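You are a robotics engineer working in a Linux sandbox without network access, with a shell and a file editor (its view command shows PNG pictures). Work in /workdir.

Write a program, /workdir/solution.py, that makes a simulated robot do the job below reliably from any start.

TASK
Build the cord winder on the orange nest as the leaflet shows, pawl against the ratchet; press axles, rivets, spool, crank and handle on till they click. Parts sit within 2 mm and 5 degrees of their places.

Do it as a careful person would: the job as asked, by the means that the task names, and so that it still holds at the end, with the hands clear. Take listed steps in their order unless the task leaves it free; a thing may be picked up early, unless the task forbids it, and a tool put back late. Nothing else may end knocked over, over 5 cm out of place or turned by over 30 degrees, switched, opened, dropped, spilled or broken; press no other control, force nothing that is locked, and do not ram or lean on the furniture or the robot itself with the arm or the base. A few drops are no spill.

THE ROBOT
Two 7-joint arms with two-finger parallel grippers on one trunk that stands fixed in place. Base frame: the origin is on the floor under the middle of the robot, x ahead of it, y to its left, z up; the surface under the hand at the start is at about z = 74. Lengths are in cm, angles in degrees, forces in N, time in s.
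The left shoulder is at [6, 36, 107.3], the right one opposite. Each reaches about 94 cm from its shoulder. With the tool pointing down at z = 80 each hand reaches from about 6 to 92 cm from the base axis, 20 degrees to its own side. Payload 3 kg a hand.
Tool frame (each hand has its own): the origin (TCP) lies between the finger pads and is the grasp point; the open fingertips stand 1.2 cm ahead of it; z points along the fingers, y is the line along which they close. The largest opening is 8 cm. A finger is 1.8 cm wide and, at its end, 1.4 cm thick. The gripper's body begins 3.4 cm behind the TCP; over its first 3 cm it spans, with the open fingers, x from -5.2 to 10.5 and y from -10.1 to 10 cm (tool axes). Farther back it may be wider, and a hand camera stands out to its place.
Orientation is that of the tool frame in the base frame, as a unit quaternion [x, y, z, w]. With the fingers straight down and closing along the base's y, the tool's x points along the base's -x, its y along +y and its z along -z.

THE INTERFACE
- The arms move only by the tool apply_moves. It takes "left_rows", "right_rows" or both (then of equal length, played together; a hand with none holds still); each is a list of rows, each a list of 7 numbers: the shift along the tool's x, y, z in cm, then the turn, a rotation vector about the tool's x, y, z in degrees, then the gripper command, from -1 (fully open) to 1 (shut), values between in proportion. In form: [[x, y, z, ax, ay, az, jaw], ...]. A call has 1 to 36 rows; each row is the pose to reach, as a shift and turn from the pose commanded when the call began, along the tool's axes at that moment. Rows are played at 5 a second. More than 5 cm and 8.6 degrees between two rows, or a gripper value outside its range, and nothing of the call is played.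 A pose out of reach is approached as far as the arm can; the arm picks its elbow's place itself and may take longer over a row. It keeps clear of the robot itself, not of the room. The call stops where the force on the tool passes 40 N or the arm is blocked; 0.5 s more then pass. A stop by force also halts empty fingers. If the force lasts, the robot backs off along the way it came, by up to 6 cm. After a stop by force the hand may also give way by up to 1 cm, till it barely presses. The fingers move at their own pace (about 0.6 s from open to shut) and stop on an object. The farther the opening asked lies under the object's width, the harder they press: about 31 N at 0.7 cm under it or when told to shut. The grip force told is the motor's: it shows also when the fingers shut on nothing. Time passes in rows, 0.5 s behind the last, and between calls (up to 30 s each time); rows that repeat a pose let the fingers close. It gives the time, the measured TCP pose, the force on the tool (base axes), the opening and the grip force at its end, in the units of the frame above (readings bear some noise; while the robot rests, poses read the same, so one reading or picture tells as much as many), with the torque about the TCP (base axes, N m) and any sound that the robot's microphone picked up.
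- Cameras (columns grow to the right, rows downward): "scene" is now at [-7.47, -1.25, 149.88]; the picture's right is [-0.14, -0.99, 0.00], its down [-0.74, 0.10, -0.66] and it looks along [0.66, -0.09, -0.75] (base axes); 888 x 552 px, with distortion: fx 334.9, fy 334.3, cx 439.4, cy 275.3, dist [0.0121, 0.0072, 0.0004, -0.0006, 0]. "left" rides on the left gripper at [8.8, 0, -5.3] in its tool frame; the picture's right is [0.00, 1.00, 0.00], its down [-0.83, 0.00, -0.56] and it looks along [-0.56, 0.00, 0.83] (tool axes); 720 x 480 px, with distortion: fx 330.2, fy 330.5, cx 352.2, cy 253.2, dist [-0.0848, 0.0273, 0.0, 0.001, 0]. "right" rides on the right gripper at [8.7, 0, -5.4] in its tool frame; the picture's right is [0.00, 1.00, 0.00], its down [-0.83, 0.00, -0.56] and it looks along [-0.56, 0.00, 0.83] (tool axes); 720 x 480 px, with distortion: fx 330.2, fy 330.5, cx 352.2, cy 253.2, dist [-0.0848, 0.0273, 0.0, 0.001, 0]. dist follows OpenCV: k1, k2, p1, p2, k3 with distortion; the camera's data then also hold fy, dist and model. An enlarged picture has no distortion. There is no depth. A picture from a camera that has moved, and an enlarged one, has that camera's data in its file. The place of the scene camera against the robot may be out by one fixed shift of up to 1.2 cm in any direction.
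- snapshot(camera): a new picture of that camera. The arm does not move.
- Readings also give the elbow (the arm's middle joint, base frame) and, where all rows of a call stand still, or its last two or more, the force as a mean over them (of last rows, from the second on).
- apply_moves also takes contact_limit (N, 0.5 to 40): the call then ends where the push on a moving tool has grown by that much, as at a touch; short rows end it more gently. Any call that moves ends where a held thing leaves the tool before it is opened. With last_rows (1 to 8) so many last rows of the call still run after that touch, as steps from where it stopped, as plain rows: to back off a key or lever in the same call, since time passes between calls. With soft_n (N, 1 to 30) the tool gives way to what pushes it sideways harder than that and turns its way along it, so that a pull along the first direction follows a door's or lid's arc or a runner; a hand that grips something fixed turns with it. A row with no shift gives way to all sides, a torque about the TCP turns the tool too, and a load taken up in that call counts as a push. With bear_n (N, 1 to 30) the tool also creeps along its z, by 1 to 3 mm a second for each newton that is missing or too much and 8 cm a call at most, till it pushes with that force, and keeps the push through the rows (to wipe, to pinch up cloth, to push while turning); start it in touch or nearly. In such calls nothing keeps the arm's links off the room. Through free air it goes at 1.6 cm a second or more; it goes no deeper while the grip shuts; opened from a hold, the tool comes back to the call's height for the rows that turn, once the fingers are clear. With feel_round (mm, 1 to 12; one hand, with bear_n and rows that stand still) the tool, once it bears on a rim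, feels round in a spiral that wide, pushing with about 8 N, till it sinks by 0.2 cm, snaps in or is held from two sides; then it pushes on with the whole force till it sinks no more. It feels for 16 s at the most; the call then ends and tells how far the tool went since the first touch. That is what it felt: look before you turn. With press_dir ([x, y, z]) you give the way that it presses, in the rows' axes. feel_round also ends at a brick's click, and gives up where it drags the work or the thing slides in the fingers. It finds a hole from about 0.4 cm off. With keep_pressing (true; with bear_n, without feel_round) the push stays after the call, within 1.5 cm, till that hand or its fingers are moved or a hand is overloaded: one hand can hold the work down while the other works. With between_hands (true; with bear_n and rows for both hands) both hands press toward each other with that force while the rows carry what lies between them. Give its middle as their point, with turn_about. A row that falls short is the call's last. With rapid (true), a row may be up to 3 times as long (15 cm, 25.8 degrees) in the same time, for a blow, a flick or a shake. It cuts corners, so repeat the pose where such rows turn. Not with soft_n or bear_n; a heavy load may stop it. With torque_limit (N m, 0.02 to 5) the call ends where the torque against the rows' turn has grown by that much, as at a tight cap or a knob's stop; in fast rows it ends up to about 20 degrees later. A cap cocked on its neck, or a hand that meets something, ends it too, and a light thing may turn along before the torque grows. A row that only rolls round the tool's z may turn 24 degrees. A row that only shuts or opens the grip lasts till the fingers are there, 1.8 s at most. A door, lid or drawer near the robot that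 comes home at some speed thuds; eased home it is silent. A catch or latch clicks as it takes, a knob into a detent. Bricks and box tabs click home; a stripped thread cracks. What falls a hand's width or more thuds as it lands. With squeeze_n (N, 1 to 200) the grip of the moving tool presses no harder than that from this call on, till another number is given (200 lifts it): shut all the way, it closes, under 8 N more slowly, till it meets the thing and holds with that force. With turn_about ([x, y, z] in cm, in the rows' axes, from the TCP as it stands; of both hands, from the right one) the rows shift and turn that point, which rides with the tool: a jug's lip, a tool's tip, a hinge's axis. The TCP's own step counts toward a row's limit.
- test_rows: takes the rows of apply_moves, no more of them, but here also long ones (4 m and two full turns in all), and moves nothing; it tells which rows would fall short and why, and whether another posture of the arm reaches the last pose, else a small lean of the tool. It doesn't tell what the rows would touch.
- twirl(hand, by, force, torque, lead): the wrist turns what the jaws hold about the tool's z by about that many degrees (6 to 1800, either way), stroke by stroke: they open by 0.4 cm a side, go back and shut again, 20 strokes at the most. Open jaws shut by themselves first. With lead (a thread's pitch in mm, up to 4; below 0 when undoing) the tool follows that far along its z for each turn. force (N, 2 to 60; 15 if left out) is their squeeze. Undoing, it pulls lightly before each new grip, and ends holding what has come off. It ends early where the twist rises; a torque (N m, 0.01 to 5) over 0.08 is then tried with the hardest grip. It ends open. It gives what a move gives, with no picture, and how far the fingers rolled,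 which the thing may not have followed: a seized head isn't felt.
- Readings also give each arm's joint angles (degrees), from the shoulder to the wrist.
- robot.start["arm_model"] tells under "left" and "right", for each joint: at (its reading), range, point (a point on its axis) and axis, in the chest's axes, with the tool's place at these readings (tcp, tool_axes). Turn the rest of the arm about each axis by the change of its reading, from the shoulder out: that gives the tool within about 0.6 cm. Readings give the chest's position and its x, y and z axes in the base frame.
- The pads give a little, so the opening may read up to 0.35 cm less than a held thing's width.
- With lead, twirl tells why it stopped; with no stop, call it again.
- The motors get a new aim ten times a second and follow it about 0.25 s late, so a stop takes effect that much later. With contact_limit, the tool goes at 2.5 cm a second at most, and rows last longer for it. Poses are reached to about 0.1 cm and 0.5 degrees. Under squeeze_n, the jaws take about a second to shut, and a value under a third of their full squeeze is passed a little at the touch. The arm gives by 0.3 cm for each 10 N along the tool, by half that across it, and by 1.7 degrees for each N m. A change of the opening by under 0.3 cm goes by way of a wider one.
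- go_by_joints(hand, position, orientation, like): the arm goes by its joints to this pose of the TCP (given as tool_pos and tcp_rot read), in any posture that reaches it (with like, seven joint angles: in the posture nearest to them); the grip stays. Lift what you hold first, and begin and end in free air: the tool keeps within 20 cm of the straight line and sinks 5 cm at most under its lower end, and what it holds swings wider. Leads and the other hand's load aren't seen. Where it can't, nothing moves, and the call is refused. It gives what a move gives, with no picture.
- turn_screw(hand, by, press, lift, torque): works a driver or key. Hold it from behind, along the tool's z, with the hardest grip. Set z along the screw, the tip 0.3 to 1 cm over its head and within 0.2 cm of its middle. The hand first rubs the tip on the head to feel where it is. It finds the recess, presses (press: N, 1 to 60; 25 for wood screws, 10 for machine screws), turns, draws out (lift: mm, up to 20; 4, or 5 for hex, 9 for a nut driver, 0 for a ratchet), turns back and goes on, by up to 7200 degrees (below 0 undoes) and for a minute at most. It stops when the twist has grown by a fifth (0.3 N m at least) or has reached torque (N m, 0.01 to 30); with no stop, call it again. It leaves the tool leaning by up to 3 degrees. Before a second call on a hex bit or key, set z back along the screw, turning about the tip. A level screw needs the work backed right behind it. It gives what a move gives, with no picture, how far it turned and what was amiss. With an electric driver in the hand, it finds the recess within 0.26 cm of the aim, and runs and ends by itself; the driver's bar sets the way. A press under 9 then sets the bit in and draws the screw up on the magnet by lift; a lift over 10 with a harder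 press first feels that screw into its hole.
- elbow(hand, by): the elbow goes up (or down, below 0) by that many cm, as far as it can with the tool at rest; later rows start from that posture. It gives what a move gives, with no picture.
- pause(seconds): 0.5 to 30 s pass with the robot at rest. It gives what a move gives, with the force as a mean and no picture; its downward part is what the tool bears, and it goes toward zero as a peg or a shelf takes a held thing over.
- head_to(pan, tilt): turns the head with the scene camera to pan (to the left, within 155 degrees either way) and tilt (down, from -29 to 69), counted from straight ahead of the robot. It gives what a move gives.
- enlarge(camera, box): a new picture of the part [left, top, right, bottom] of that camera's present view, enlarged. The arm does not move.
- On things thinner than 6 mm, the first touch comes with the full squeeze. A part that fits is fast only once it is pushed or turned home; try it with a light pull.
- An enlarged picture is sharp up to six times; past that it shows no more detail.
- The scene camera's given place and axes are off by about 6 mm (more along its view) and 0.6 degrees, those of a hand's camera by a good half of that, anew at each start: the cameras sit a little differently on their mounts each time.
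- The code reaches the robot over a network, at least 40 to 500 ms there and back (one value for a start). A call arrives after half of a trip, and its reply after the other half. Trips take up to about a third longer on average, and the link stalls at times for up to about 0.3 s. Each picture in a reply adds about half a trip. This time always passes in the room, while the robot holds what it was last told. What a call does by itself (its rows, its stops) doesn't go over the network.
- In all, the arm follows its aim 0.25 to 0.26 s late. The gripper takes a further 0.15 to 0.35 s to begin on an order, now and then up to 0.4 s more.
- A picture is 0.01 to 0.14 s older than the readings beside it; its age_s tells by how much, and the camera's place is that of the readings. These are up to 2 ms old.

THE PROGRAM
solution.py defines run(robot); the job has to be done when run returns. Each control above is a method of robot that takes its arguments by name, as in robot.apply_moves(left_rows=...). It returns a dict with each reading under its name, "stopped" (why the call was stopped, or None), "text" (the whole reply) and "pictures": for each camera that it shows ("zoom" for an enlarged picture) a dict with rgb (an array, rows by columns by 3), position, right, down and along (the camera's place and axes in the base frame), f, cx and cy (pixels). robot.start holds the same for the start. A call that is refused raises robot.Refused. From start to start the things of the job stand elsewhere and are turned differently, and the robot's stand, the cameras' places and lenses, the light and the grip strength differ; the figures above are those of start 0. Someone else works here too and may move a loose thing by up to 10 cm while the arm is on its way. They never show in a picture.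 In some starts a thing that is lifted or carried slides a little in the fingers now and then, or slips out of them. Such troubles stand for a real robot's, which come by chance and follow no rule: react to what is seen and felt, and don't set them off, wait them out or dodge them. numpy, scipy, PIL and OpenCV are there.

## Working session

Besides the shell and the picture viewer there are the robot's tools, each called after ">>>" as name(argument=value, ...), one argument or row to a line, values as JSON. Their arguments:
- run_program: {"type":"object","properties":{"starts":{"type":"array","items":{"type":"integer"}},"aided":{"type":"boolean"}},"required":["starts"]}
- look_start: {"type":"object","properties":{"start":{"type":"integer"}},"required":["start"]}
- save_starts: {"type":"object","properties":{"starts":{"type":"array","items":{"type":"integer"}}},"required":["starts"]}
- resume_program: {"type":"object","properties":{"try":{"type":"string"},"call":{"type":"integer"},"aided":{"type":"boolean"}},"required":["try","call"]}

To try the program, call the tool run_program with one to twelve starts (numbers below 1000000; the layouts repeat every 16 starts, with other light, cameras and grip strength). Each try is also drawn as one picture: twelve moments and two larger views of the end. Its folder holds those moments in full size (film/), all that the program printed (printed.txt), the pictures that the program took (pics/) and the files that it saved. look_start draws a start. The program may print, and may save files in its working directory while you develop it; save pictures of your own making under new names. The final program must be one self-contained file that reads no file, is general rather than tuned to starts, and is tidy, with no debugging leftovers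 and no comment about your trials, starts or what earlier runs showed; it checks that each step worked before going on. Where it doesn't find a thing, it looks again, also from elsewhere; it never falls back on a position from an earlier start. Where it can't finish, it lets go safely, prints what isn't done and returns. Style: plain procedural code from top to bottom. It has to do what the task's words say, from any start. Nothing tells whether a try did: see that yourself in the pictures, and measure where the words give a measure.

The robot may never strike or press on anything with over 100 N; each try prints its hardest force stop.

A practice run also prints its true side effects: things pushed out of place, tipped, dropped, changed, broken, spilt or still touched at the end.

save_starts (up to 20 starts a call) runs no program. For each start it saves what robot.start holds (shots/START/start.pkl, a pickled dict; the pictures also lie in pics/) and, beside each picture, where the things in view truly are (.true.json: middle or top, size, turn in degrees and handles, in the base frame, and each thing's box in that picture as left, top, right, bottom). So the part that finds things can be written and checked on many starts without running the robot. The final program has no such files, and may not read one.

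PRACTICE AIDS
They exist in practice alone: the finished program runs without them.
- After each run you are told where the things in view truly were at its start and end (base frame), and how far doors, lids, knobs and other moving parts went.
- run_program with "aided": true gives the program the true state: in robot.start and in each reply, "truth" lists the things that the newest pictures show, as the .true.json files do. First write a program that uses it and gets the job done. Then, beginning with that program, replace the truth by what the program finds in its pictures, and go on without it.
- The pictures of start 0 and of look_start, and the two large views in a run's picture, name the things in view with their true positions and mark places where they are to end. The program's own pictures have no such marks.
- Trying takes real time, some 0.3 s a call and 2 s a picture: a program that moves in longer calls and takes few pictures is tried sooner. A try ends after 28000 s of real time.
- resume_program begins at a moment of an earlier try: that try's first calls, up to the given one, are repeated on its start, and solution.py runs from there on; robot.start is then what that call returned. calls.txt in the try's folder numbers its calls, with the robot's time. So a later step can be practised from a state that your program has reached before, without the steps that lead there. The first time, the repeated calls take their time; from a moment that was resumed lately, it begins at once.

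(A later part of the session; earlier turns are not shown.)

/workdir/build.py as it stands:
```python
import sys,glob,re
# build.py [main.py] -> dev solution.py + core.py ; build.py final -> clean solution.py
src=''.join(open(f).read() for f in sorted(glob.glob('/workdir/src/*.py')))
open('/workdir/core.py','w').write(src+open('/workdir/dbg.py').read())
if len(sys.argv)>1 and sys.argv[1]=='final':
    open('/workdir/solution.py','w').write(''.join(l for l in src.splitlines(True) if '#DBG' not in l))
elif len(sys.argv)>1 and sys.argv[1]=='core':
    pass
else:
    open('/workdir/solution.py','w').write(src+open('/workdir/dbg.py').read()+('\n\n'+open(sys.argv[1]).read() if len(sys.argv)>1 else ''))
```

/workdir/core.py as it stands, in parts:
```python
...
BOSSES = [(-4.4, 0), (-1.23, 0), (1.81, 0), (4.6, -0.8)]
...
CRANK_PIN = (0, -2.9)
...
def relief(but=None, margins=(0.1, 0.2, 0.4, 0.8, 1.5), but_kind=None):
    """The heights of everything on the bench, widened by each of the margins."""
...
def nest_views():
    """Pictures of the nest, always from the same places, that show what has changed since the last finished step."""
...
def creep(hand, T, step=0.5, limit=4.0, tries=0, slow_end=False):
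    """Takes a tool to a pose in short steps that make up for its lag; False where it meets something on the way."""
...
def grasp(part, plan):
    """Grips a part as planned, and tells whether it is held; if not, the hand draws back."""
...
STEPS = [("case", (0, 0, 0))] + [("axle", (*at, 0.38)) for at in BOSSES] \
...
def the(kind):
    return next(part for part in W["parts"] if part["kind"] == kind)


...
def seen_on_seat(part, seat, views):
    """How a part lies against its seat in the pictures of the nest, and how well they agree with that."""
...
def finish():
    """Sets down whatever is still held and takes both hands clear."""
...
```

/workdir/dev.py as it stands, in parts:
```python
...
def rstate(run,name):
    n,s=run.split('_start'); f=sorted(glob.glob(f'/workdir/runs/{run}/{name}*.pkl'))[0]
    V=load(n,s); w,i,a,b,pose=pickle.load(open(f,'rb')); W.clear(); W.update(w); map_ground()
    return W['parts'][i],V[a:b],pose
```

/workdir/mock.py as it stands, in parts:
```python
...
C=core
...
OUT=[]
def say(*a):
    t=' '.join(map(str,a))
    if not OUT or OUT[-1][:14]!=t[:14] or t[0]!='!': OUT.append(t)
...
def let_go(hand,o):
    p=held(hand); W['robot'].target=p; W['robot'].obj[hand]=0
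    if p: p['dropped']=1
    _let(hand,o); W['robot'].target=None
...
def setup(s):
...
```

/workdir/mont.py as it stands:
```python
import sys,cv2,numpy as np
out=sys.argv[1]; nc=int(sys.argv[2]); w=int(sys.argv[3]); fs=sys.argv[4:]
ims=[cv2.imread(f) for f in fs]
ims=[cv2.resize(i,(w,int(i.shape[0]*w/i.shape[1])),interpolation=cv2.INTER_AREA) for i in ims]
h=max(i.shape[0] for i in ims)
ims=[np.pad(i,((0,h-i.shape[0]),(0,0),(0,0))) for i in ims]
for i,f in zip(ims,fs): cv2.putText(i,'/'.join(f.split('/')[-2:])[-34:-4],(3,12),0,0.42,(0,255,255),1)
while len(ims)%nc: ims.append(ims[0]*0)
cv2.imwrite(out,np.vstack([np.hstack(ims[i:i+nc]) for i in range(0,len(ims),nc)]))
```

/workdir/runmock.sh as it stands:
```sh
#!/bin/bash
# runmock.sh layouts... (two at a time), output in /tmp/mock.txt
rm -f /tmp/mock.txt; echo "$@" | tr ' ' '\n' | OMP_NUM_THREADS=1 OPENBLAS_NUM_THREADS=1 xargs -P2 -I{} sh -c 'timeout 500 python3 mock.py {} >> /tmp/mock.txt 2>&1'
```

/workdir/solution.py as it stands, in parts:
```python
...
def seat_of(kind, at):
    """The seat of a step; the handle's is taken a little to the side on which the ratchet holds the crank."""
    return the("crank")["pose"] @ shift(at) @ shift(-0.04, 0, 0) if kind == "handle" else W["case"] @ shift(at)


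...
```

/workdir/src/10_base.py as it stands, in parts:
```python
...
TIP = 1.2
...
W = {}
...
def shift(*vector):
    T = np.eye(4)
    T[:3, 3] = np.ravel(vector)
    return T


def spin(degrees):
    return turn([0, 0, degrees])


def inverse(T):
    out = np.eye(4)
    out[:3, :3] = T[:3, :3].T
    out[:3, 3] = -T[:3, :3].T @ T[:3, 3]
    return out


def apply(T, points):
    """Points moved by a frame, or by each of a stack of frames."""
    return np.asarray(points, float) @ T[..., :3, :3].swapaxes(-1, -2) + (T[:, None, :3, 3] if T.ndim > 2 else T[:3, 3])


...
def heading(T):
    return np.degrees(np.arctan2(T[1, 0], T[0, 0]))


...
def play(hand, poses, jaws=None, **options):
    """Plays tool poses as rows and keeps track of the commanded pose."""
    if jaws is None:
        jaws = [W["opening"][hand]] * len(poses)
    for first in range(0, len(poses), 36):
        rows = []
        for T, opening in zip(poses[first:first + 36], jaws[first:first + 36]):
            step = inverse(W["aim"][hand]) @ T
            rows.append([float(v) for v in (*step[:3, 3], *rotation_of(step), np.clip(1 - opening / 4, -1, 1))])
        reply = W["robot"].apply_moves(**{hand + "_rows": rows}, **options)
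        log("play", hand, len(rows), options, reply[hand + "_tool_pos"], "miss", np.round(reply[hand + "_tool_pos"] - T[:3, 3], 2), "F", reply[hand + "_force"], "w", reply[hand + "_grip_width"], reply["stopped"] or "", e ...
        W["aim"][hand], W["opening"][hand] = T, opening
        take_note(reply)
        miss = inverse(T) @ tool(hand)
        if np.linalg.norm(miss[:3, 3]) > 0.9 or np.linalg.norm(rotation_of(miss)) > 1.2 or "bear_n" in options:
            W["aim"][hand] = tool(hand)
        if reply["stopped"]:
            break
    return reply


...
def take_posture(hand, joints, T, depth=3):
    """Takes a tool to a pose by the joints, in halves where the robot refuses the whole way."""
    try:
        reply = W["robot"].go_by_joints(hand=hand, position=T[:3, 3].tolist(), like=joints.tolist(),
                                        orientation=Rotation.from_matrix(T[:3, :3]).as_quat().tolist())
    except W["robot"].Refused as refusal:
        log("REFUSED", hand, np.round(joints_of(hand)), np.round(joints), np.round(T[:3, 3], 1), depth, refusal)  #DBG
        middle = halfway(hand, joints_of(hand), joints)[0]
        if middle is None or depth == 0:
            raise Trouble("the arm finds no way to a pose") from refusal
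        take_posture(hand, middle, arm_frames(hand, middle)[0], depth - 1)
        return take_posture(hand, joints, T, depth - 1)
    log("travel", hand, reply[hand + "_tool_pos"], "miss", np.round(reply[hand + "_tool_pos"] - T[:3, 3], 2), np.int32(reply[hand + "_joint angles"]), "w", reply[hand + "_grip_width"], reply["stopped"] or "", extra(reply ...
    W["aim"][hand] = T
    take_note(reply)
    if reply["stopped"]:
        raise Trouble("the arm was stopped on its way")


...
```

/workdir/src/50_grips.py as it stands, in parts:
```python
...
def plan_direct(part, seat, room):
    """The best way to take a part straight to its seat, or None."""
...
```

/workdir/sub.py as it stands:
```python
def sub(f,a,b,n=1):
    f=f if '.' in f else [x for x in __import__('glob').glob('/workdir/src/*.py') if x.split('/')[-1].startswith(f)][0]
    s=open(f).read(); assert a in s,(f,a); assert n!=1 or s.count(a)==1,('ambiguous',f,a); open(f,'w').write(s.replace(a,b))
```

```bash
cd /workdir && cmp solution.py final_v2.py && echo same; ls runs | tail -7; timeout 200 python3 endchk.py 35; timeout 300 python3 crankchk.py 35; timeout 120 python3 mont.py pics/a.png 3 520 $(for s in 140 141 142 143 150 155; do ls runs/035_start$s/pics/*zoom.png | sort -t/ -k4 -n | tail -1; done)
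```

```text
same
034_start139
035_start140
035_start141
035_start142
035_start143
035_start150
035_start155
140 screws 8 case [ 0.05 -0.11] 1.2 rivet dz [-0.02  0.02  0.04  0.01] spool [-0.05  0.01 -0.01] handle r 3.06 dz -0.11 crank 0.8 deg (crisp 0.95)
141 screws 8 case [-0.06  0.03] -0.1 rivet dz [-0.01 -0.    0.02 -0.02] spool [-0.02  0.01 -0.03] handle r 2.92 dz -0.05 crank -0.3 deg (crisp 0.97)
142 screws 8 case [ 0.01 -0.01] 0.2 rivet dz [-0.03  0.02  0.    0.02] spool [-0.04 -0.01 -0.01] handle r 2.88 dz -0.03 crank -0.2 deg (crisp 0.95)
143 screws 7 case [0.02 0.  ] -0.3 rivet dz [-0.01 -0.03  0.    0.  ] spool [-0.01 -0.02 -0.04] handle r 2.94 dz -0.05 crank 3.2 deg (crisp 0.98)
150 screws 7 case [-0.07 -0.02] -0.2 rivet dz [-0.02  0.01 -0.02  0.  ] spool [-0.02 -0.01 -0.01] handle r 2.92 dz -0.05 crank -0.7 deg (crisp 0.95)
155 screws 7 case [ 0.03 -0.03] 0.1 rivet dz [-0.01 -0.02  0.01 -0.  ] spool [-0.03 -0.05 -0.03] handle r 2.92 dz -0.06 crank 5.2 deg (crisp 0.97)
140 case  0.6 yaw  1.0 pin  0.0 hub -0.05 (0.94) | case  0.6 yaw  0.7 pin -0.3 hub -0.05 (0.94) | case  1.2 yaw -4.2 pin -4.0 hub -0.00 (0.74) handle  0.6
141 case -0.1 yaw  0.9 pin  0.5 hub -0.02 (0.95) | case -0.0 yaw  0.7 pin  0.4 hub -0.01 (0.96) | case -0.1 yaw  3.4 pin  3.0 hub -0.02 (0.77) handle -0.4
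142 case  0.7 yaw  0.1 pin -0.4 hub -0.03 (0.94) | case  0.6 yaw  0.2 pin -0.3 hub -0.03 (0.94) | case  0.2 yaw -1.7 pin -2.0 hub -0.01 (0.77) handle -0.2
143 case -0.4 yaw  2.5 pin  1.6 hub -0.05 (0.95) | case -0.5 yaw  2.4 pin  1.7 hub -0.04 (0.95) | case -0.3 yaw  0.6 pin  0.6 hub  0.00 (0.75) handle  3.2
150 case -0.2 yaw  1.2 pin -0.0 hub -0.06 (0.92) | case -0.2 yaw  1.1 pin  0.0 hub -0.05 (0.92) | case -0.2 yaw -0.1 pin -1.0 hub -0.04 (0.76) handle -0.7
155 case -0.3 yaw  2.8 pin  2.3 hub -0.02 (0.96) | case  0.2 yaw  2.4 pin  2.3 hub -0.01 (0.96) | case  0.1 yaw  1.8 pin  1.7 hub -0.00 (0.75) handle  5.2
```

```bash
cd /workdir && awk '$2>1620 && $2<1700' runs/035_start140/calls.txt | tr '\n' ';' | sed 's/apply_moves/am/g; s/go_by_joints/gj/g'; echo; ls runs/035_start140/pics | grep png | sort -n | tail -60 | tr '\n' ' '
```

```text
1151 1621.9 s gj;1152 1623.7 s am;1153 1624.8 s pause;1154 1624.9 s enlarge;1155 1629.0 s gj;1156 1630.1 s pause;1157 1630.2 s enlarge;1158 1633.2 s gj;1159 1634.3 s pause;1160 1634.4 s enlarge;1161 1637.5 s gj;1162 1638.6 s pause;1163 1638.7 s enlarge;1164 1641.4 s gj;1165 1642.5 s pause;1166 1642.7 s enlarge;1167 1648.7 s gj;1168 1649.9 s pause;1169 1650.0 s enlarge;1170 1655.5 s gj;1171 1657.3 s am;1172 1657.4 s enlarge;1173 1658.3 s am;1174 1659.1 s am;1175 1660.0 s am;1176 1660.8 s am;1177 1661.6 s am;1178 1662.4 s am;1179 1663.2 s am;1180 1664.0 s am;1181 1664.9 s am;1182 1665.7 s am;1183 1667.1 s am;1184 1668.9 s am;1185 1670.7 s gj;1186 1674.0 s gj;1187 1675.1 s pause;1188 1675.2 s enlarge;1189 1675.4 s enlarge;1190 1679.2 s gj;1191 1680.8 s gj;1192 1681.7 s am;1193 1682.6 s am;1194 1683.5 s am;1195 1684.3 s am;1196 1685.2 s am;1197 1686.0 s am;1198 1687.2 s am;1199 1688.4 s am;1200 1689.6 s am;1201 1690.8 s am;1202 1692.0 s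 am;1203 1694.3 s am;1204 1695.7 s am;1205 1697.1 s am;1206 1698.5 s am;1207 1699.9 s am;
1166_zoom.png 1169_zoom.png 1172_zoom.png 1191_zoom.png 1192_zoom.png 1218_zoom.png 1221_zoom.png 1224_zoom.png 1227_zoom.png 1230_zoom.png 1233_zoom.png 1236_zoom.png 1252_zoom.png 1253_zoom.png 1277_zoom.png 1280_zoom.png 1283_zoom.png 1287_zoom.png 1292_zoom.png 1295_zoom.png 1300_zoom.png 1322_zoom.png 1323_zoom.png 1337_zoom.png 1340_zoom.png 1343_zoom.png 1349_zoom.png 1368_zoom.png 1369_zoom.png 1395_zoom.png 1398_zoom.png 1401_zoom.png 1407_zoom.png 1410_zoom.png 1413_zoom.png 1416_zoom.png 1434_zoom.png 1435_zoom.png 1444_zoom.png 1463_zoom.png 1466_zoom.png 1469_zoom.png 1475_zoom.png 1478_zoom.png 1481_zoom.png 1484_zoom.png 1502_zoom.png 1503_zoom.png 1544_zoom.png 1547_zoom.png 1550_zoom.png 1553_zoom.png 1556_zoom.png 1559_zoom.png 1562_zoom.png 1581_zoom.png 1582_zoom.png 1605_zoom.png 1608_zoom.png 1612_zoom.png 
```

```bash
cd /workdir && for s in 140 155 143 141; do echo "== $s"; tail -62 runs/035_start$s/calls.txt | awk '{d=$2-p; p=$2; n=$4; sub("apply_moves","a",n); sub("go_by_joints","G",n); sub("enlarge","E",n); sub("pause","p",n); if (NR>1) printf "%s%.1f ", n, d}'; echo; done; timeout 100 python3 mont.py pics/b.png 3 520 $(ls runs/035_start140/pics/*zoom.png | sort -t/ -k4 -n | tail -3) $(ls runs/035_start155/pics/*zoom.png | sort -t/ -k4 -n | tail -3)
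```

```text
== 140
G2.5 p1.1 E0.1 G4.8 p1.1 E0.1 G5.2 a1.6 E0.1 a0.9 a1.0 a0.8 a0.8 a0.8 a0.8 a0.9 a0.8 a0.9 a0.8 a1.4 a1.9 a0.9 G2.0 G1.6 G3.3 a1.8 p1.1 E0.1 E0.2 G3.9 a0.8 G1.2 a0.9 a0.9 a0.9 a1.0 a0.8 a1.2 a1.3 a1.2 a1.2 a1.2 a1.2 a1.3 a1.2 a1.4 a1.4 a2.0 G4.0 a1.7 p1.1 E0.1 G4.1 p1.1 E0.1 G2.9 p1.1 E0.1 p1.6 G2.6 G2.2 
== 155
p1.2 E0.1 G3.0 p1.1 E0.2 G6.0 a2.0 E0.2 a0.9 a0.9 a0.8 a0.9 a0.8 a0.9 a0.8 a0.9 a0.8 a0.9 a0.8 a0.9 a0.8 a1.5 a1.8 a1.0 G2.4 G0.9 G3.3 p1.2 E0.1 E0.3 G3.9 a0.8 G1.6 a0.9 a1.0 a0.9 a1.2 a1.3 a1.2 a1.3 a1.2 a1.3 a1.2 a1.5 a2.0 G2.5 G1.9 G2.9 G2.9 p1.1 E0.1 G4.7 p1.2 E0.1 G3.6 p1.2 E0.1 p1.6 a2.3 G2.0 G2.2 
== 143
E0.2 G3.0 p1.2 E0.3 G5.7 G1.0 a1.9 E0.2 a1.1 a0.9 a1.0 a0.9 a0.9 a0.9 a0.9 a1.0 a1.0 a0.9 a1.0 a1.5 a1.9 a1.1 G2.5 G1.0 G3.5 a1.6 p1.2 E0.2 E0.4 G4.0 a1.2 G2.0 a1.8 a1.1 a1.0 a1.3 a1.4 a1.3 a1.3 a1.4 a1.3 a1.3 a1.4 a1.5 a1.5 a1.5 a2.2 G2.8 a1.9 p1.2 E0.2 G3.1 p1.2 E0.2 G4.2 p1.2 E0.3 p1.7 a2.3 G1.9 G2.2 
== 141
G5.9 a2.0 E0.3 a1.2 a1.0 a1.1 a0.9 a1.1 a1.0 a1.0 a1.0 a0.9 a1.1 a1.0 a1.1 a1.6 a2.0 a1.1 G2.2 G1.2 G3.5 p1.2 E0.3 E0.4 G4.1 a1.0 G1.6 a1.1 a1.1 a1.1 a1.0 a1.0 a1.0 a1.5 a1.4 a1.4 a1.4 a1.3 a1.4 a1.4 a1.4 a1.6 a1.6 a1.7 a2.5 G2.4 G1.9 G3.7 G3.0 p1.3 E0.3 G5.0 p1.2 E0.3 G3.8 p1.3 E0.3 p1.9 a2.4 G2.3 G2.4 
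```

View /workdir/pics/b.png

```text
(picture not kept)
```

```bash
cd /workdir && for s in 112 114 118 123 124 125; do echo "== $s"; awk '/seating handle/{f=1} f' runs/032_start$s/log.txt | grep -E "sink|press|LOWER|MOUNTED|SITS|CASE" | cut -c18-150; done
```

```text
== 112
    sink 1.37 [-0.01  0.  ] [-0.7 -0.1 -0.2] 
    sink 1.26 [-0.03  0.  ] [ 0.04 -0.19 -0.25] 
    sink 1.10 [ 0.07 -0.01] [-0.02  0.06  0.09] 
    sink 0.86 [-0.03 -0.02] [-0.18 -0.05 -0.23] 
    sink 0.66 [-0.03  0.  ] [ 0.1   0.1  -0.05] 
    sink 0.47 [ 0.09 -0.09] [ 0.06  0.17 -0.1 ] 
    sink 0.26 [-0.04 -0.09] [-0.06 -0.04 -0.17] 
    sink 0.09 [-0.03 -0.09] [-0.22 -0.37  0.37] 
    sink -0.02 [-0.03 -0.04] [-0.36 -0.1   2.08] snap
 LOWER handle -0.02 True
 MOUNTED handle -0.02 True
 SITS handle [ 0.   -0.09 -0.04] -2.2 agree 0.87 crisp 0.93 
 CASE [-0.015  0.109  0.   ] -0.59 0.43 0.86 TRUTH d [-0.    0.01 -0.04] tilt 0.0/0 yaw -90.6/-90.0
== 114
    sink 1.35 [-0.07  0.02] [ 0.5 -0.2  0.3] 
    sink 1.14 [-0.05  0.02] [ 0.01 -0.23 -0.18] 
    sink 0.95 [0.06 0.02] [-0.32 -0.14 -0.09] 
    sink 0.80 [0.04 0.04] [-0.13 -0.27 -0.08] 
    sink 0.61 [0.05 0.04] [ 0.06  0.3  -0.49] 
    sink 0.37 [-0.01  0.04] [ 0.07  0.17 -0.32] 
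    sink 0.22 [0.02 0.01] [ 0.22 -0.05 -0.07] 
    sink 0.05 [-0.    0.03] [-0.32 -0.01  0.97] 
    sink -0.05 [-0.   -0.01] [-1.55  0.25  4.8 ] snap
 LOWER handle -0.05 True
 MOUNTED handle -0.05 True
 SITS handle [ 0.02 -0.03 -0.02] -0.9 agree 0.82 crisp 0.95 
 CASE [-0.063  0.013  0.   ] -0.49 0.45 0.91 TRUTH d [0.03 0.01 0.03] tilt 0.0/0 yaw -90.5/-90.0
== 118
    sink 1.38 [0.   0.01] [ 0.  -0.1 -0.6] 
    sink 1.25 [0.02 0.02] [-0.08  0.27 -0.19] 
    sink 1.06 [0.02 0.01] [ 0.   -0.48 -0.28] 
    sink 0.82 [0.   0.01] [-0.04 -0.05 -0.29] 
    sink 0.67 [0.01 0.01] [ 0.25  0.   -0.33] 
    sink 0.41 [0.01 0.09] [-0.04 -0.23  0.02] 
    sink 0.24 [0.   0.11] [ 0.12 -0.06 -0.18] 
    sink 0.04 [ 0.01 -0.01] [-0.09 -0.06  0.65] 
    sink -0.07 [0.   0.09] [-0.31 -0.52  2.49] snap
 LOWER handle -0.07 True
 MOUNTED handle -0.07 True
 SITS handle [-0.03  0.05 -0.01] -0.4 agree 0.82 crisp 0.96 
 CASE [0.035 0.091 0.   ] -0.91 0.46 0.92 TRUTH d [ 0.    0.01 -0.01] tilt 0.0/0 yaw -90.9/-91.0
== 123
    sink 1.44 [ 0.01 -0.01] [-0.2  0.8  0.1] 
    sink 1.20 [-0.   -0.01] [-0.36 -0.05 -0.43] 
    sink 0.93 [0.01 0.02] [ 0.12 -0.03  0.03] 
    sink 0.73 [ 0.03 -0.  ] [0.07 0.04 0.19] 
    sink 0.54 [0.01 0.1 ] [ 0.31  0.08 -0.37] 
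    sink 0.38 [0.01 0.09] [-0.06 -0.12 -0.05] 
    sink 0.15 [ 0.1  -0.02] [-0.02 -0.09 -0.18] 
    sink 0.04 [0.09 0.02] [-1.1  -0.15  2.07] 
    sink -0.06 [0.04 0.06] [-0.64  0.53  3.54] snap
 LOWER handle -0.06 True
 MOUNTED handle -0.06 True
 SITS handle [-0.05 -0.08 -0.03] 1.1 agree 0.82 crisp 0.94 
 CASE [-0.006  0.013  0.   ] 0.2 0.47 0.92 TRUTH d [0.02 0.02 0.01] tilt 0.0/0 yaw -89.8/-90.0
== 124
    sink 1.44 [ 0.05 -0.01] [0.5 0.1 0.3] 
    sink 1.23 [ 0.06 -0.01] [ 0.04  0.14 -0.13] 
    sink 1.14 [0.05 0.09] [0.09 0.19 0.07] 
    sink 0.94 [0.06 0.08] [ 0.2  -0.09 -0.04] 
    sink 0.66 [ 0.03 -0.02] [-0.43  0.08 -0.02] 
    sink 0.46 [ 0.05 -0.01] [-0.26 -0.09  0.17] 
    sink 0.28 [ 0.04 -0.02] [-0.24  0.05 -0.36] 
    sink 0.09 [ 0.04 -0.  ] [-0.53 -0.55  0.13] 
    sink -0.02 [ 0.08 -0.03] [-0.74  0.37  3.31] snap
 LOWER handle -0.02 True
 MOUNTED handle -0.02 True
 SITS handle [ 0.06 -0.    0.01] 0.9 agree 0.83 crisp 0.94 
 CASE [ 0.021 -0.088  0.   ] 0.47 0.45 0.89 TRUTH d [-0.01 -0.02 -0.  ] tilt 0.0/0 yaw -89.5/-89.0
== 125
    sink 1.39 [-0.03 -0.04] [0.5 0.6 0.4] 
    sink 1.13 [-0.02 -0.01] [-0.06 -0.13 -0.39] 
    sink 0.89 [-0.04  0.11] [0.03 0.15 0.19] 
    sink 0.78 [-0.03  0.1 ] [ 0.17  0.31 -0.27] 
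    sink 0.59 [-0.01  0.02] [ 0.15  0.05 -0.25] 
    sink 0.38 [-0.01  0.02] [ 0.38 -0.42 -0.27] 
    sink 0.17 [-0.01  0.02] [-0.01 -0.35 -0.4 ] 
    sink 0.02 [-0.02  0.1 ] [-0.92  0.01  1.75] 
    sink -0.08 [-0.04  0.08] [ 0.27 -0.15  3.36] snap
 LOWER handle -0.08 True
 MOUNTED handle -0.08 True
 SITS handle [-0.09 -0.07 -0.05] 1.7 agree 0.82 crisp 0.96 
 CASE [-0.096 -0.017  0.   ] -0.18 0.47 0.92 TRUTH d [-0.02  0.03  0.02] tilt 0.0/0 yaw -90.2/-90.0
```

```bash
cd /workdir && cat > e.py <<'EOF'
from sub import sub
sub('70','''"crank": 1.5}''','''"crank": 1}''')
sub('70','''def accept(part, seat, offset, views):
    """Counts a part as seated, keeps the pictures for later comparison, and measures anew where the case is."""
    print(f"Fitted the {part['kind']}, {10 * np.linalg.norm(offset[:3, 3]):.1f} mm from its place.")
    angle = heading(offset) * (part["kind"] not in ("case", "cover"))
    if part["kind"] == "crank":
        angle = np.degrees(apply(offset, (*CRANK_PIN, 2))[0] / -CRANK_PIN[1])
    part["seat"] = inverse(W["case"]) @ seat @ spin(angle)
    W["before"] =''','''def note_nest(views):
    """Keeps pictures of the nest for later comparison, and measures anew where the case is."""
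    W["before"] =''')
sub('70','''            part["pose"] = W["case"] @ part["seat"]

''','''            part["pose"] = W["case"] @ part["seat"]


def accept(part, seat, offset, views):
    """Counts a part as seated."""
    print(f"Fitted the {part['kind']}, {10 * np.linalg.norm(offset[:3, 3]):.1f} mm from its place.")
    angle = heading(offset) * (part["kind"] not in ("case", "cover"))
    if part["kind"] == "crank":
        angle = np.degrees(apply(offset, (*CRANK_PIN, 2))[0] / -CRANK_PIN[1])
    part["seat"] = inverse(W["case"]) @ seat @ spin(angle)
    note_nest(views)

''')
sub('70','''for view in nest_views()]

''','''for view in nest_views()]


def set_crank(handle):
    """Leads the crank back into line by its handle where the pictures show that pressing that on has turned it."""
    for tries_left in range(3, -1, -1):
        seat = W["case"] @ shift(*BOSSES[0], 3.85) @ shift(*CRANK_PIN, 1.6)
        offset, score = seen_on_seat(handle, seat, W["before"])
        angle, distance = np.degrees(offset[0, 3] / -CRANK_PIN[1]), np.linalg.norm(offset[:3, 3])
        print(f"The crank is {angle:.1f} degrees out of line, its handle {10 * distance:.1f} mm.")
        handle["pose"] = seat @ offset
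        astray = score > 0.48 and (abs(angle) > 2.2 or distance > 0.16)
        plan = astray and tries_left and plan_direct(handle, seat, relief(handle))
        if not plan:
            break
        if grasp(handle, plan):
            creep(plan["hand"], seat @ spin(heading(offset)) @ handle["grip"], tries=3)
            let_go(plan["hand"], plan["width"] + 1)
        note_nest(nest_views())

''')
sub('70','''            left.pop(0)
''','''            left.pop(0)
        set_crank(the("handle"))
''')
sub('70','''Not fitted: {', '.join(kind for kind, _ in left)}.")''','''Not done: {', '.join(kind for kind, _ in left) or 'lining up the crank'}.")''')
EOF
python3 e.py && python3 build.py core && cat mock.py && grep -n "def plan_direct" -A32 src/50_grips.py && grep -n "def set_jaws" -A14 src/*.py
```

```text
"""Kinematic mock: runs the whole state machine on a layout without physics or pictures."""
from dev import *
import sys,copy,traceback
C=core
class Mock:
    class Refused(Exception): pass
    def __init__(s,start):
        s.start=start; s.T={}; s.j={}; s.w={h:8. for h in SIDE}; s.n=0; s.heard=''; s.truth=None; s.obj={h:0 for h in SIDE}
        for h in SIDE:
            s.T[h]=tool_frame([44,38*SIDE[h],104]); s.j[h]=posture(h,s.T[h])
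    def reply(s):
        s.n+=1; r={'stopped':None,'clock':s.n,'heard':s.heard}; s.heard=''
        for h in SIDE:
            r.update({h+'_tool_pos':s.T[h][:3,3].copy(),h+'_tcp_rot':Rotation.from_matrix(s.T[h][:3,:3]).as_quat(),h+'_force':[0,0,0],h+'_grip_width':s.w[h],h+'_joint angles':s.j[h]})
        return r
    def check(s,h,T,what):
        room=s.room; pts=apply(T,gripper_skin(s.w[h]))
        hr=headroom(pts,room); g=gap_between(pts[::2],apply(s.T[OTHER[h]],gripper_skin(s.w[OTHER[h]]))[::2])
        if hr<-0.05 and not s.__dict__.get('touch'): say('!! HIT',what,h,np.round(T[:3,3],1),round(hr,2))
        if g<0.15: say('!! HANDS',what,h,round(g,2))
    def apply_moves(s,left_rows=None,right_rows=None,**o):
        h='left' if left_rows else 'right'; rows=left_rows or right_rows; T0=s.T[h]; prev=np.zeros(6)
        s.room=relief(s.__dict__.get('target'),[0.0])[0.0]
        for r in rows:
            if np.linalg.norm(np.array(r[:3])-prev[:3])>5 or np.linalg.norm(rotation_of(inverse(turn(prev[3:]))@turn(r[3:6])))>8.6: raise s.Refused('row too long')
            prev=np.array(r[:6]); T=T0@shift(r[:3])@turn(r[3:6]); s.w[h]=max((1-r[6])*4,s.obj[h] if r[6]>0.99 else 0); s.check(h,T,'row')
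        j=posture(h,T,0)
        if j is None: say('!! ROW OUT OF REACH',h,np.round(T[:3,3],1))
        else: s.j[h]=j
        s.T[h]=T; return s.reply()
    def go_by_joints(s,hand,position,orientation,like):
        T=shift(position); T[:3,:3]=Rotation.from_quat(orientation).as_matrix(); s.room=relief(None,[0.0])[0.0]
        for q in np.linspace(s.j[hand],like,8)[1:]: s.check(hand,arm_frames(hand,q)[0],'travel')
        s.T[hand]=T; s.j[hand]=np.array(like); return s.reply()
    def pause(s,seconds): return s.reply()
OUT=[]
def say(*a):
    t=' '.join(map(str,a))
    if not OUT or OUT[-1][:14]!=t[:14] or t[0]!='!': OUT.append(t)
def lg(*a):
    if a[0] in('PICK',) and sum(o.startswith(a[1]+':') for o in OUT)>4+2*COUNT[a[1]]: say('LOOP'); pickle.dump({k:v for k,v in W.items() if k!='ground'},open(f'/tmp/trouble{os.getpid()}.pkl','wb')); raise SystemExit
    if a[0] in('PICK',): say(a[1]+':'+a[2][0]+'%.1f'%a[4]+('/%d'%a[8] if a[8] else ''))
    elif a[0] in('SET DOWN',): say('down%.1f'%a[2])
    elif a[0]=='TROUBLE': say(*a,[f.name for f in traceback.extract_tb(sys.exc_info()[2])][2:]); pickle.dump({k:v for k,v in W.items() if k!='ground'},open(f'/tmp/trouble{os.getpid()}.pkl','wb')); raise SystemExit(' '.join(OUT))
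    elif a[0] in('HANDOVER','DRAG','PUSH DOWN','REFUSED'): say(*a[:3])
C.log=lg; C.log_hand=C.record=C.keep=lambda *a:None; C.versus_truth=lambda *a:''
C.has_twisted=lambda p:False
C.shoot=lambda cam,*a:{'hands':[(tool(cam),0)],'camera':cam}
C.mark_change=lambda *a:None
C.still_there=lambda *a:True
def measure(part,views,hanging=()):
    p=part['pose']; k=part['kind']
    if 'dropped' in part:
        del part['dropped']
        for _ in range(6 * (not on_nest(part))): p=settled(k,p)
    if k=='spacer' and tilt_of(p)>90: p=p@shift(0,0,.8)@turn([180,0,0])
    if k in ROUND:
        p=p@spin(np.random.rand()*360)
        p=squared(p)
        if k in TOOTHED: p=p@spin((np.random.rand()-.5)*PITCH[k])
    return p,1
C.measure=measure
C.pose_in_hand=lambda part,views:(views[0]['hands'][0][0]@inverse(part['grip']),1)
C.seen_on_seat=lambda part,seat,views:(inverse(seat)@part['pose'],1)
def accept(part,seat,offset,views): part['pose']=seat@spin(heading(offset)); part['seat']=inverse(W['case'])@part['pose']; W['before']=[]
C.accept=accept
def sink(hand,T):
    play(hand,[T]); p=held(hand)
    if not p or p['kind'] in CLICKING: W['clicks']+=1
    return 0
C.sink=sink
_pick,_let,_sg,_drag=C.pick,C.let_go,C.second_grip,C.drag
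def pick(part,plan):
    W['robot'].obj[plan['hand']]=plan['width']; W['robot'].target=part; _pick(part,plan); W['robot'].target=None
def let_go(hand,o):
    p=held(hand); W['robot'].target=p; W['robot'].obj[hand]=0
    if p: p['dropped']=1
    _let(hand,o); W['robot'].target=None
def second_grip(G,*a):
    r=_sg(G,*a)
    for h in SIDE:
        if held(h): W['robot'].obj[OTHER[h]]=r[2]
    return r
def drag(part,plan):
    W['robot'].obj={h:0 for h in SIDE}; W['robot'].target=part; r=_drag(part,plan); W['robot'].target=None
    if part['nudges']>7: say('NUDGE LOOP'); raise SystemExit
    if part['kind']!='cover':
        m=middle_of(part); room=relief(part,[0])[0]
        for _ in range(30):
            P=shift(m+np.r_[np.random.randn(2)*0.2,0])@spin(np.random.randn()*25)@shift(-m)@part['pose']
            if headroom(apply(P,SKIN[part['kind']]),room)>-0.1: part['pose']=P; break
        part['pose']=shift(0,0,-max(headroom(apply(part['pose'],SKIN[part['kind']]),room),0))@part['pose']
C.pick,C.let_go,C.second_grip,C.drag=pick,let_go,second_grip,drag
def nobench(): W['searches']+=1
C.search_bench=nobench
def setup(s):
    W.clear(); W.update(pickle.load(open(f'pics/W{s}.pkl','rb'))); map_ground()
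    for p in W['parts']: p.update(tried=[],lifts=0,doubts=0,balks=0,misses=0,nudges=0)
    for p in W['parts']:
        if p['kind']=='spacer' and s in(13,15) and np.linalg.norm(middle_of(p)[:2]-({13:[73,28.5],15:[53.6,10.4]}[s]))<1:
            p['pose']=shift(*{13:[73,28.5],15:[53.6,10.4]}[s],W['table']+0.6)@spin({13:0,15:90}[s])@turn([90,0,0])@shift(0,0,-0.4)
        if p['kind']=='case' and s==6: p['pose']=p['pose']@spin(180)
    R=W['robot']=Mock(None); W.update(reply=R.reply(),clicks=0,searches=0,case=W['nest'],opening={h:8. for h in SIDE}); W['aim']={h:tool(h) for h in SIDE}
    return R
if __name__=='__main__':
  for s in map(int,sys.argv[1:]):
    R=setup(s); t=time.time(); del OUT[:]
    try:
        for st in STEPS: install(*st); say('|')
        finish()
    except Exception as e: say('FAILED',repr(e))
    except SystemExit: say('/tmp/trouble%d.pkl'%os.getpid())
    print(s,f'{time.time()-t:.0f}s',R.n,' '.join(OUT),flush=True)
168:def plan_direct(part, seat, room):
169-    """The best way to take a part straight to its seat, or None."""
170-    best = {"cost": 4.5}
171-    for least, grip in promising(part, room, lambda grip: 1.5 * lean_cost(grip["G"][0]) if grip["firm"] else np.inf):
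172-        if least >= best["cost"]:
173-            break
174-        picks, openings = pick_costs(part, grip, room)
175-        if min(costs.min() for costs in picks.values()) < best["cost"]:
176-            for hand, costs in seat_costs(seat @ grip["G"], grip["width"], room).items():
177-                costs = picks[hand] + best_over_turns(part["kind"], costs)
178-                k = costs.argmin()
179-                if costs[k] < best["cost"] and workable(hand, part["pose"] @ grip["G"][k]):
180-                    best = dict(grip, cost=costs[k], hand=hand, G=grip["G"][k], opening=openings[k], direct=True)
181-    return best if "hand" in best else None
182-
183-
184-def free_spots(size, room):
185-    """The middles of three bare stretches of table that both hands reach, the best first."""
186-    bare = np.uint8(room[0.1][::3, ::3] < W["table"] + 0.05)
187-    space = cv2.distanceTransform(bare, cv2.DIST_L2, 3) * 0.3
188-    x, y = 20 + 0.3 * np.arange(bare.shape[0])[:, None], 0.3 * np.arange(bare.shape[1]) - 75
189-    nest = W["nest"][:3, 3]
190-    away = np.hypot(x - nest[0] + 14, y - nest[1] / 2)
191-    worth = np.minimum(space - size, 4) - 0.06 * away - np.maximum(away - 14, 0) - 9 * (x - size < nest[0] - 30)
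192-    spots = []
193-    for _ in range(3):
194-        row, column = np.unravel_index(worth.argmax(), worth.shape)
195-        spots.append([x[row, 0], y[column], W["table"]])
196-        worth[np.hypot(x - x[row], y - y[column]) < 5] = -np.inf
197-    return np.array(spots)
198-
199-
200-def from_above(kind, G):
src/33_room.py:91:def set_jaws(hand, opening):
src/33_room.py-92-    """Opens or shuts a gripper where it is."""
src/33_room.py-93-    if opening != W["opening"][hand]:
src/33_room.py-94-        play(hand, [W["aim"][hand]] * 2, [opening] * 2)
```

```bash
cd /workdir && cat > e.py <<'EOF'
from sub import sub
sub('70','''handle["pose"] = seat @ offset
''','''handle["pose"] = seat @ shift(offset[:3, 3])
''')
sub('70','''seat @ spin(heading(offset)) @ handle["grip"], tries=3)''','''seat @ handle["grip"], tries=3)''')
EOF
python3 e.py && python3 build.py core && cat > t5.py <<'EOF'
from dev import *
core.log=lambda *a:None; core.record=lambda *a:None
for f in sorted(glob.glob('runs/032_*/o*_seat_handle.pkl')):
    run,name=f.split('/')[1:]
    part,views,old=rstate(run,name[:4]+'_seat')
    views=[{k:v for k,v in view.items() if k!='change'} for view in views]
    part['seat']=inverse(W['case'])@old; note_nest(views)
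    seat=W['case']@shift(*BOSSES[0],3.85)@shift(*CRANK_PIN,1.6); out=[]
    for dx,dy in ((0,0),(0.3,0),(-0.3,0),(0.45,0),(-0.45,0),(0,0.2)):
        s=seat@shift(dx,dy,0); o,sc=seen_on_seat(part,s,W['before']); out.append('%s %.2f'%(np.round(o[:3,3]+[dx,dy,0],2),sc))
    print(run[-3:],np.round((inverse(seat)@old)[:3,3],2),' '.join(out),flush=True)
EOF
timeout 280 python3 t5.py
cat > t6.py <<'EOF'
from mock import *
for s in range(0,16):
    R=setup(s); del OUT[:]; free=list(W['parts'])
    for kind,at in STEPS:
        p=next(q for q in free if q['kind']==kind); free=[q for q in free if q is not p]
        p['pose']=(the('crank')['pose'] if kind=='handle' else W['case'])@shift(at); p['seat']=inverse(W['case'])@p['pose']
    W['before']=[]; h=the('handle'); h['pose']=h['pose']@shift(0.25*(-1)**s,-0.1,-0.05); h['tried']=[]
    C.note_nest=lambda views:None
    def grasp2(part,plan,g=grasp):
        R.obj[plan['hand']]=plan['width']; R.target=part; say('closing',np.round((W['case'][:3,:3].T@(part['pose']@plan['G'])[:3,1]),1),'w',plan['width'],'open',plan['opening'],'tip',np.round(apply(plan['G'],[0,0,TIP])[2],2)); return g(part,plan)
    C.grasp=grasp2; C.print=lambda *a:say(a[0][13:18])
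    set_crank(h); finish(); print(s,R.n,' '.join(OUT),flush=True)
EOF
timeout 280 python3 t6.py
```

```text
112 [-0.05 -0.07 -0.04] [-0.05 -0.07 -0.04] 0.90 [-0.05 -0.07 -0.04] 0.90 [-0.05 -0.07 -0.04] 0.90 [-0.05 -0.07 -0.04] 0.90 [-0.06 -0.07 -0.04] 0.90 [-0.06 -0.07 -0.04] 0.90
114 [-0.21 -0.03 -0.02] [-0.21 -0.03 -0.02] 0.88 [-0.21 -0.03 -0.02] 0.88 [-0.21 -0.03 -0.02] 0.88 [-0.02  0.07  0.05] 0.65 [-0.21 -0.03 -0.02] 0.88 [-0.21 -0.03 -0.02] 0.88
118 [-0.04  0.03 -0.01] [-0.04  0.03 -0.01] 0.89 [-0.04  0.03 -0.01] 0.89 [-0.04  0.03 -0.01] 0.89 [-0.04  0.03 -0.01] 0.89 [-0.04  0.03 -0.01] 0.89 [-0.04  0.03 -0.01] 0.89
123 [-0.09  0.   -0.03] [-0.09 -0.   -0.03] 0.88 [-0.09  0.   -0.02] 0.88 [-0.09  0.   -0.03] 0.88 [-0.09  0.   -0.02] 0.88 [-0.09  0.   -0.03] 0.88 [-0.09  0.   -0.02] 0.88
124 [ 0.01 -0.01  0.01] [ 0.01 -0.01  0.01] 0.88 [ 0.01 -0.01  0.01] 0.88 [ 0.01 -0.01  0.01] 0.88 [ 0.01 -0.01  0.01] 0.88 [ 0.01 -0.01  0.01] 0.88 [ 0.01 -0.01  0.01] 0.88
125 [-0.11 -0.04 -0.05] [-0.11 -0.04 -0.05] 0.89 [-0.11 -0.04 -0.05] 0.89 [-0.11 -0.04 -0.05] 0.89 [-0.11 -0.04 -0.05] 0.89 [-0.11 -0.04 -0.05] 0.89 [-0.11 -0.04 -0.05] 0.89
0 30 4.9 d closing [-0.3  1.   0. ] w 1.8 open 3.2 tip 0.25 handle:l0.8 0.0 d
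1 28 -4.9  closing [-0.3  1.   0. ] w 1.8 open 3.2 tip 0.25 handle:l0.7 0.0 d
2 29 4.9 d closing [-0.3  1.   0. ] w 1.8 open 3.2 tip 0.25 handle:l0.8 -0.0 
3 28 -4.9  closing [-0.3  1.   0. ] w 1.8 open 3.2 tip 0.25 handle:l0.7 -0.0 
4 27 4.9 d closing [-0.3 -1.   0. ] w 1.8 open 3.2 tip 0.25 handle:r0.8 -0.0 
5 28 -4.9  closing [-0.3  1.   0. ] w 1.8 open 3.2 tip 0.25 handle:l0.8 0.0 d
6 27 4.9 d closing [-0.3 -1.   0. ] w 1.8 open 3.2 tip 0.25 handle:r0.8 -0.0 
7 26 -4.9  closing [-0.3 -1.   0. ] w 1.8 open 3.2 tip 0.25 handle:r0.7 -0.0 
8 30 4.9 d closing [-0.  1.  0.] w 1.8 open 3.2 tip 0.25 handle:l0.8 0.0 d
9 27 -4.9  closing [-0. -1.  0.] w 1.8 open 3.2 tip 0.25 handle:r0.8 0.0 d
10 29 4.9 d closing [-0.3  1.   0. ] w 1.8 open 3.2 tip 0.25 handle:l0.8 0.0 d
11 28 -4.9  closing [-0.3 -1.   0. ] w 1.8 open 3.2 tip 0.25 handle:r0.8 0.0 d
12 28 4.9 d closing [-0.3  1.   0. ] w 1.8 open 3.2 tip 0.25 handle:l0.7 0.0 d
13 31 -4.9  closing [-0.3  1.   0. ] w 1.8 open 3.2 tip 0.25 handle:l0.8 0.0 d
14 28 4.9 d closing [-0.3  1.   0. ] w 1.8 open 3.2 tip 0.25 handle:l0.7 0.0 d
15 28 -4.9  closing [-0.3  1.   0. ] w 1.8 open 3.2 tip 0.25 handle:l0.7 0.0 d
```

```bash
cd /workdir && cat > e.py <<'EOF'
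from sub import sub
sub('70','''        offset, score = seen_on_seat(handle, seat, W["before"])
        angle, distance = np.degrees(offset[0, 3] / -CRANK_PIN[1]), np.linalg.norm(offset[:3, 3])
''','''        seen = {aside: seen_on_seat(handle, seat @ shift(aside, 0, 0), W["before"]) for aside in (0, -0.4, 0.4)}
        aside = max(seen, key=lambda start: seen[start][1])
        offset, score = seen[aside][0][:3, 3] + [aside, 0, 0], seen[aside][1]
        angle, distance = np.degrees(offset[0] / -CRANK_PIN[1]), np.linalg.norm(offset)
''')
sub('70','''seat @ shift(offset[:3, 3])
''','''seat @ shift(offset)
''')
sub('70','''astray = score > 0.48 and''','''astray = score > 0.7 and''')
EOF
python3 e.py && python3 build.py final && cat > t5.py <<'EOF'
from dev import *
core.log=lambda *a:None; core.record=lambda *a:None
core.plan_direct=lambda *a:print('   would correct')
for f in sorted(glob.glob('runs/032_*/o*_seat_handle.pkl')):
    run,name=f.split('/')[1:]
    part,views,old=rstate(run,name[:4]+'_seat')
    seat=seat_of('handle',STEPS[-1][1]); accept(part,seat,inverse(seat)@old,views); set_crank(part)
EOF
timeout 200 python3 t5.py; timeout 200 python3 t6.py | head -4; timeout 150 ./runmock.sh 3 9; cut -c1-40 /tmp/mock.txt; grep -c '!!\|FAILED\|TROUBLE' /tmp/mock.txt; python3 -m py_compile solution.py; awk 'length>120' solution.py | wc -l; diff final_v2.py solution.py; cp solution.py final_v3.py; rm -rf src_bak16; cp -r src src_bak16
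```

```text
Fitted the handle, 1.0 mm from its place.
The crank is -1.1 degrees out of line, its handle 1.0 mm.
Fitted the handle, 0.4 mm from its place.
The crank is -4.1 degrees out of line, its handle 2.1 mm.
   would correct
Fitted the handle, 0.6 mm from its place.
The crank is -0.8 degrees out of line, its handle 0.5 mm.
Fitted the handle, 1.0 mm from its place.
The crank is -1.8 degrees out of line, its handle 0.9 mm.
Fitted the handle, 0.6 mm from its place.
The crank is 0.2 degrees out of line, its handle 0.2 mm.
Fitted the handle, 1.2 mm from its place.
The crank is -2.2 degrees out of line, its handle 1.3 mm.
0 30 4.9 d closing [-0.3  1.   0. ] w 1.8 open 3.2 tip 0.25 handle:l0.8 0.0 d
1 28 -4.9  closing [-0.3  1.   0. ] w 1.8 open 3.2 tip 0.25 handle:l0.7 0.0 d
2 29 4.9 d closing [-0.3  1.   0. ] w 1.8 open 3.2 tip 0.25 handle:l0.8 -0.0 
3 28 -4.9  closing [-0.3  1.   0. ] w 1.8 open 3.2 tip 0.25 handle:l0.7 -0.0 
3 42s 931 green:r1.1 down0.0 spacer:r1.7
9 47s 1023 yellow:r0.5 down0.0 case:l1.5
0
0
2052c2052
< LEAD = {"pawl": PAWL_OUT, "crank": 1.5}
---
> LEAD = {"pawl": PAWL_OUT, "crank": 1}
2194,2200c2194,2195
< def accept(part, seat, offset, views):
<     """Counts a part as seated, keeps the pictures for later comparison, and measures anew where the case is."""
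<     print(f"Fitted the {part['kind']}, {10 * np.linalg.norm(offset[:3, 3]):.1f} mm from its place.")
<     angle = heading(offset) * (part["kind"] not in ("case", "cover"))
<     if part["kind"] == "crank":
<         angle = np.degrees(apply(offset, (*CRANK_PIN, 2))[0] / -CRANK_PIN[1])
<     part["seat"] = inverse(W["case"]) @ seat @ spin(angle)
---
> def note_nest(views):
>     """Keeps pictures of the nest for later comparison, and measures anew where the case is."""
2210a2206,2215
> def accept(part, seat, offset, views):
>     """Counts a part as seated."""
>     print(f"Fitted the {part['kind']}, {10 * np.linalg.norm(offset[:3, 3]):.1f} mm from its place.")
>     angle = heading(offset) * (part["kind"] not in ("case", "cover"))
>     if part["kind"] == "crank":
>         angle = np.degrees(apply(offset, (*CRANK_PIN, 2))[0] / -CRANK_PIN[1])
>     part["seat"] = inverse(W["case"]) @ seat @ spin(angle)
>     note_nest(views)
> 
> 
2227a2233,2252
> def set_crank(handle):
>     """Leads the crank back into line by its handle where the pictures show that pressing that on has turned it."""
>     for tries_left in range(3, -1, -1):
>         seat = W["case"] @ shift(*BOSSES[0], 3.85) @ shift(*CRANK_PIN, 1.6)
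>         seen = {aside: seen_on_seat(handle, seat @ shift(aside, 0, 0), W["before"]) for aside in (0, -0.4, 0.4)}
>         aside = max(seen, key=lambda start: seen[start][1])
>         offset, score = seen[aside][0][:3, 3] + [aside, 0, 0], seen[aside][1]
>         angle, distance = np.degrees(offset[0] / -CRANK_PIN[1]), np.linalg.norm(offset)
>         print(f"The crank is {angle:.1f} degrees out of line, its handle {10 * distance:.1f} mm.")
>         handle["pose"] = seat @ shift(offset)
>         astray = score > 0.7 and (abs(angle) > 2.2 or distance > 0.16)
>         plan = astray and tries_left and plan_direct(handle, seat, relief(handle))
>         if not plan:
>             break
>         if grasp(handle, plan):
>             creep(plan["hand"], seat @ handle["grip"], tries=3)
>             let_go(plan["hand"], plan["width"] + 1)
>         note_nest(nest_views())
> 
> 
2410a2436
>         set_crank(the("handle"))
2413c2439
<         print(f"Stopped: {trouble}. Not fitted: {', '.join(kind for kind, _ in left)}.")
---
>         print(f"Stopped: {trouble}. Not done: {', '.join(kind for kind, _ in left) or 'lining up the crank'}.")
Traceback (most recent call last):
  File "/workdir/t6.py", line 12, in <module>
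    set_crank(h); finish(); print(s,R.n,' '.join(OUT),flush=True)
                            ~~~~~^^^^^^^^^^^^^^^^^^^^^^^^^^^^^^^^
BrokenPipeError: [Errno 32] Broken pipe
Exception ignored on flushing sys.stdout:
BrokenPipeError: [Errno 32] Broken pipe
```

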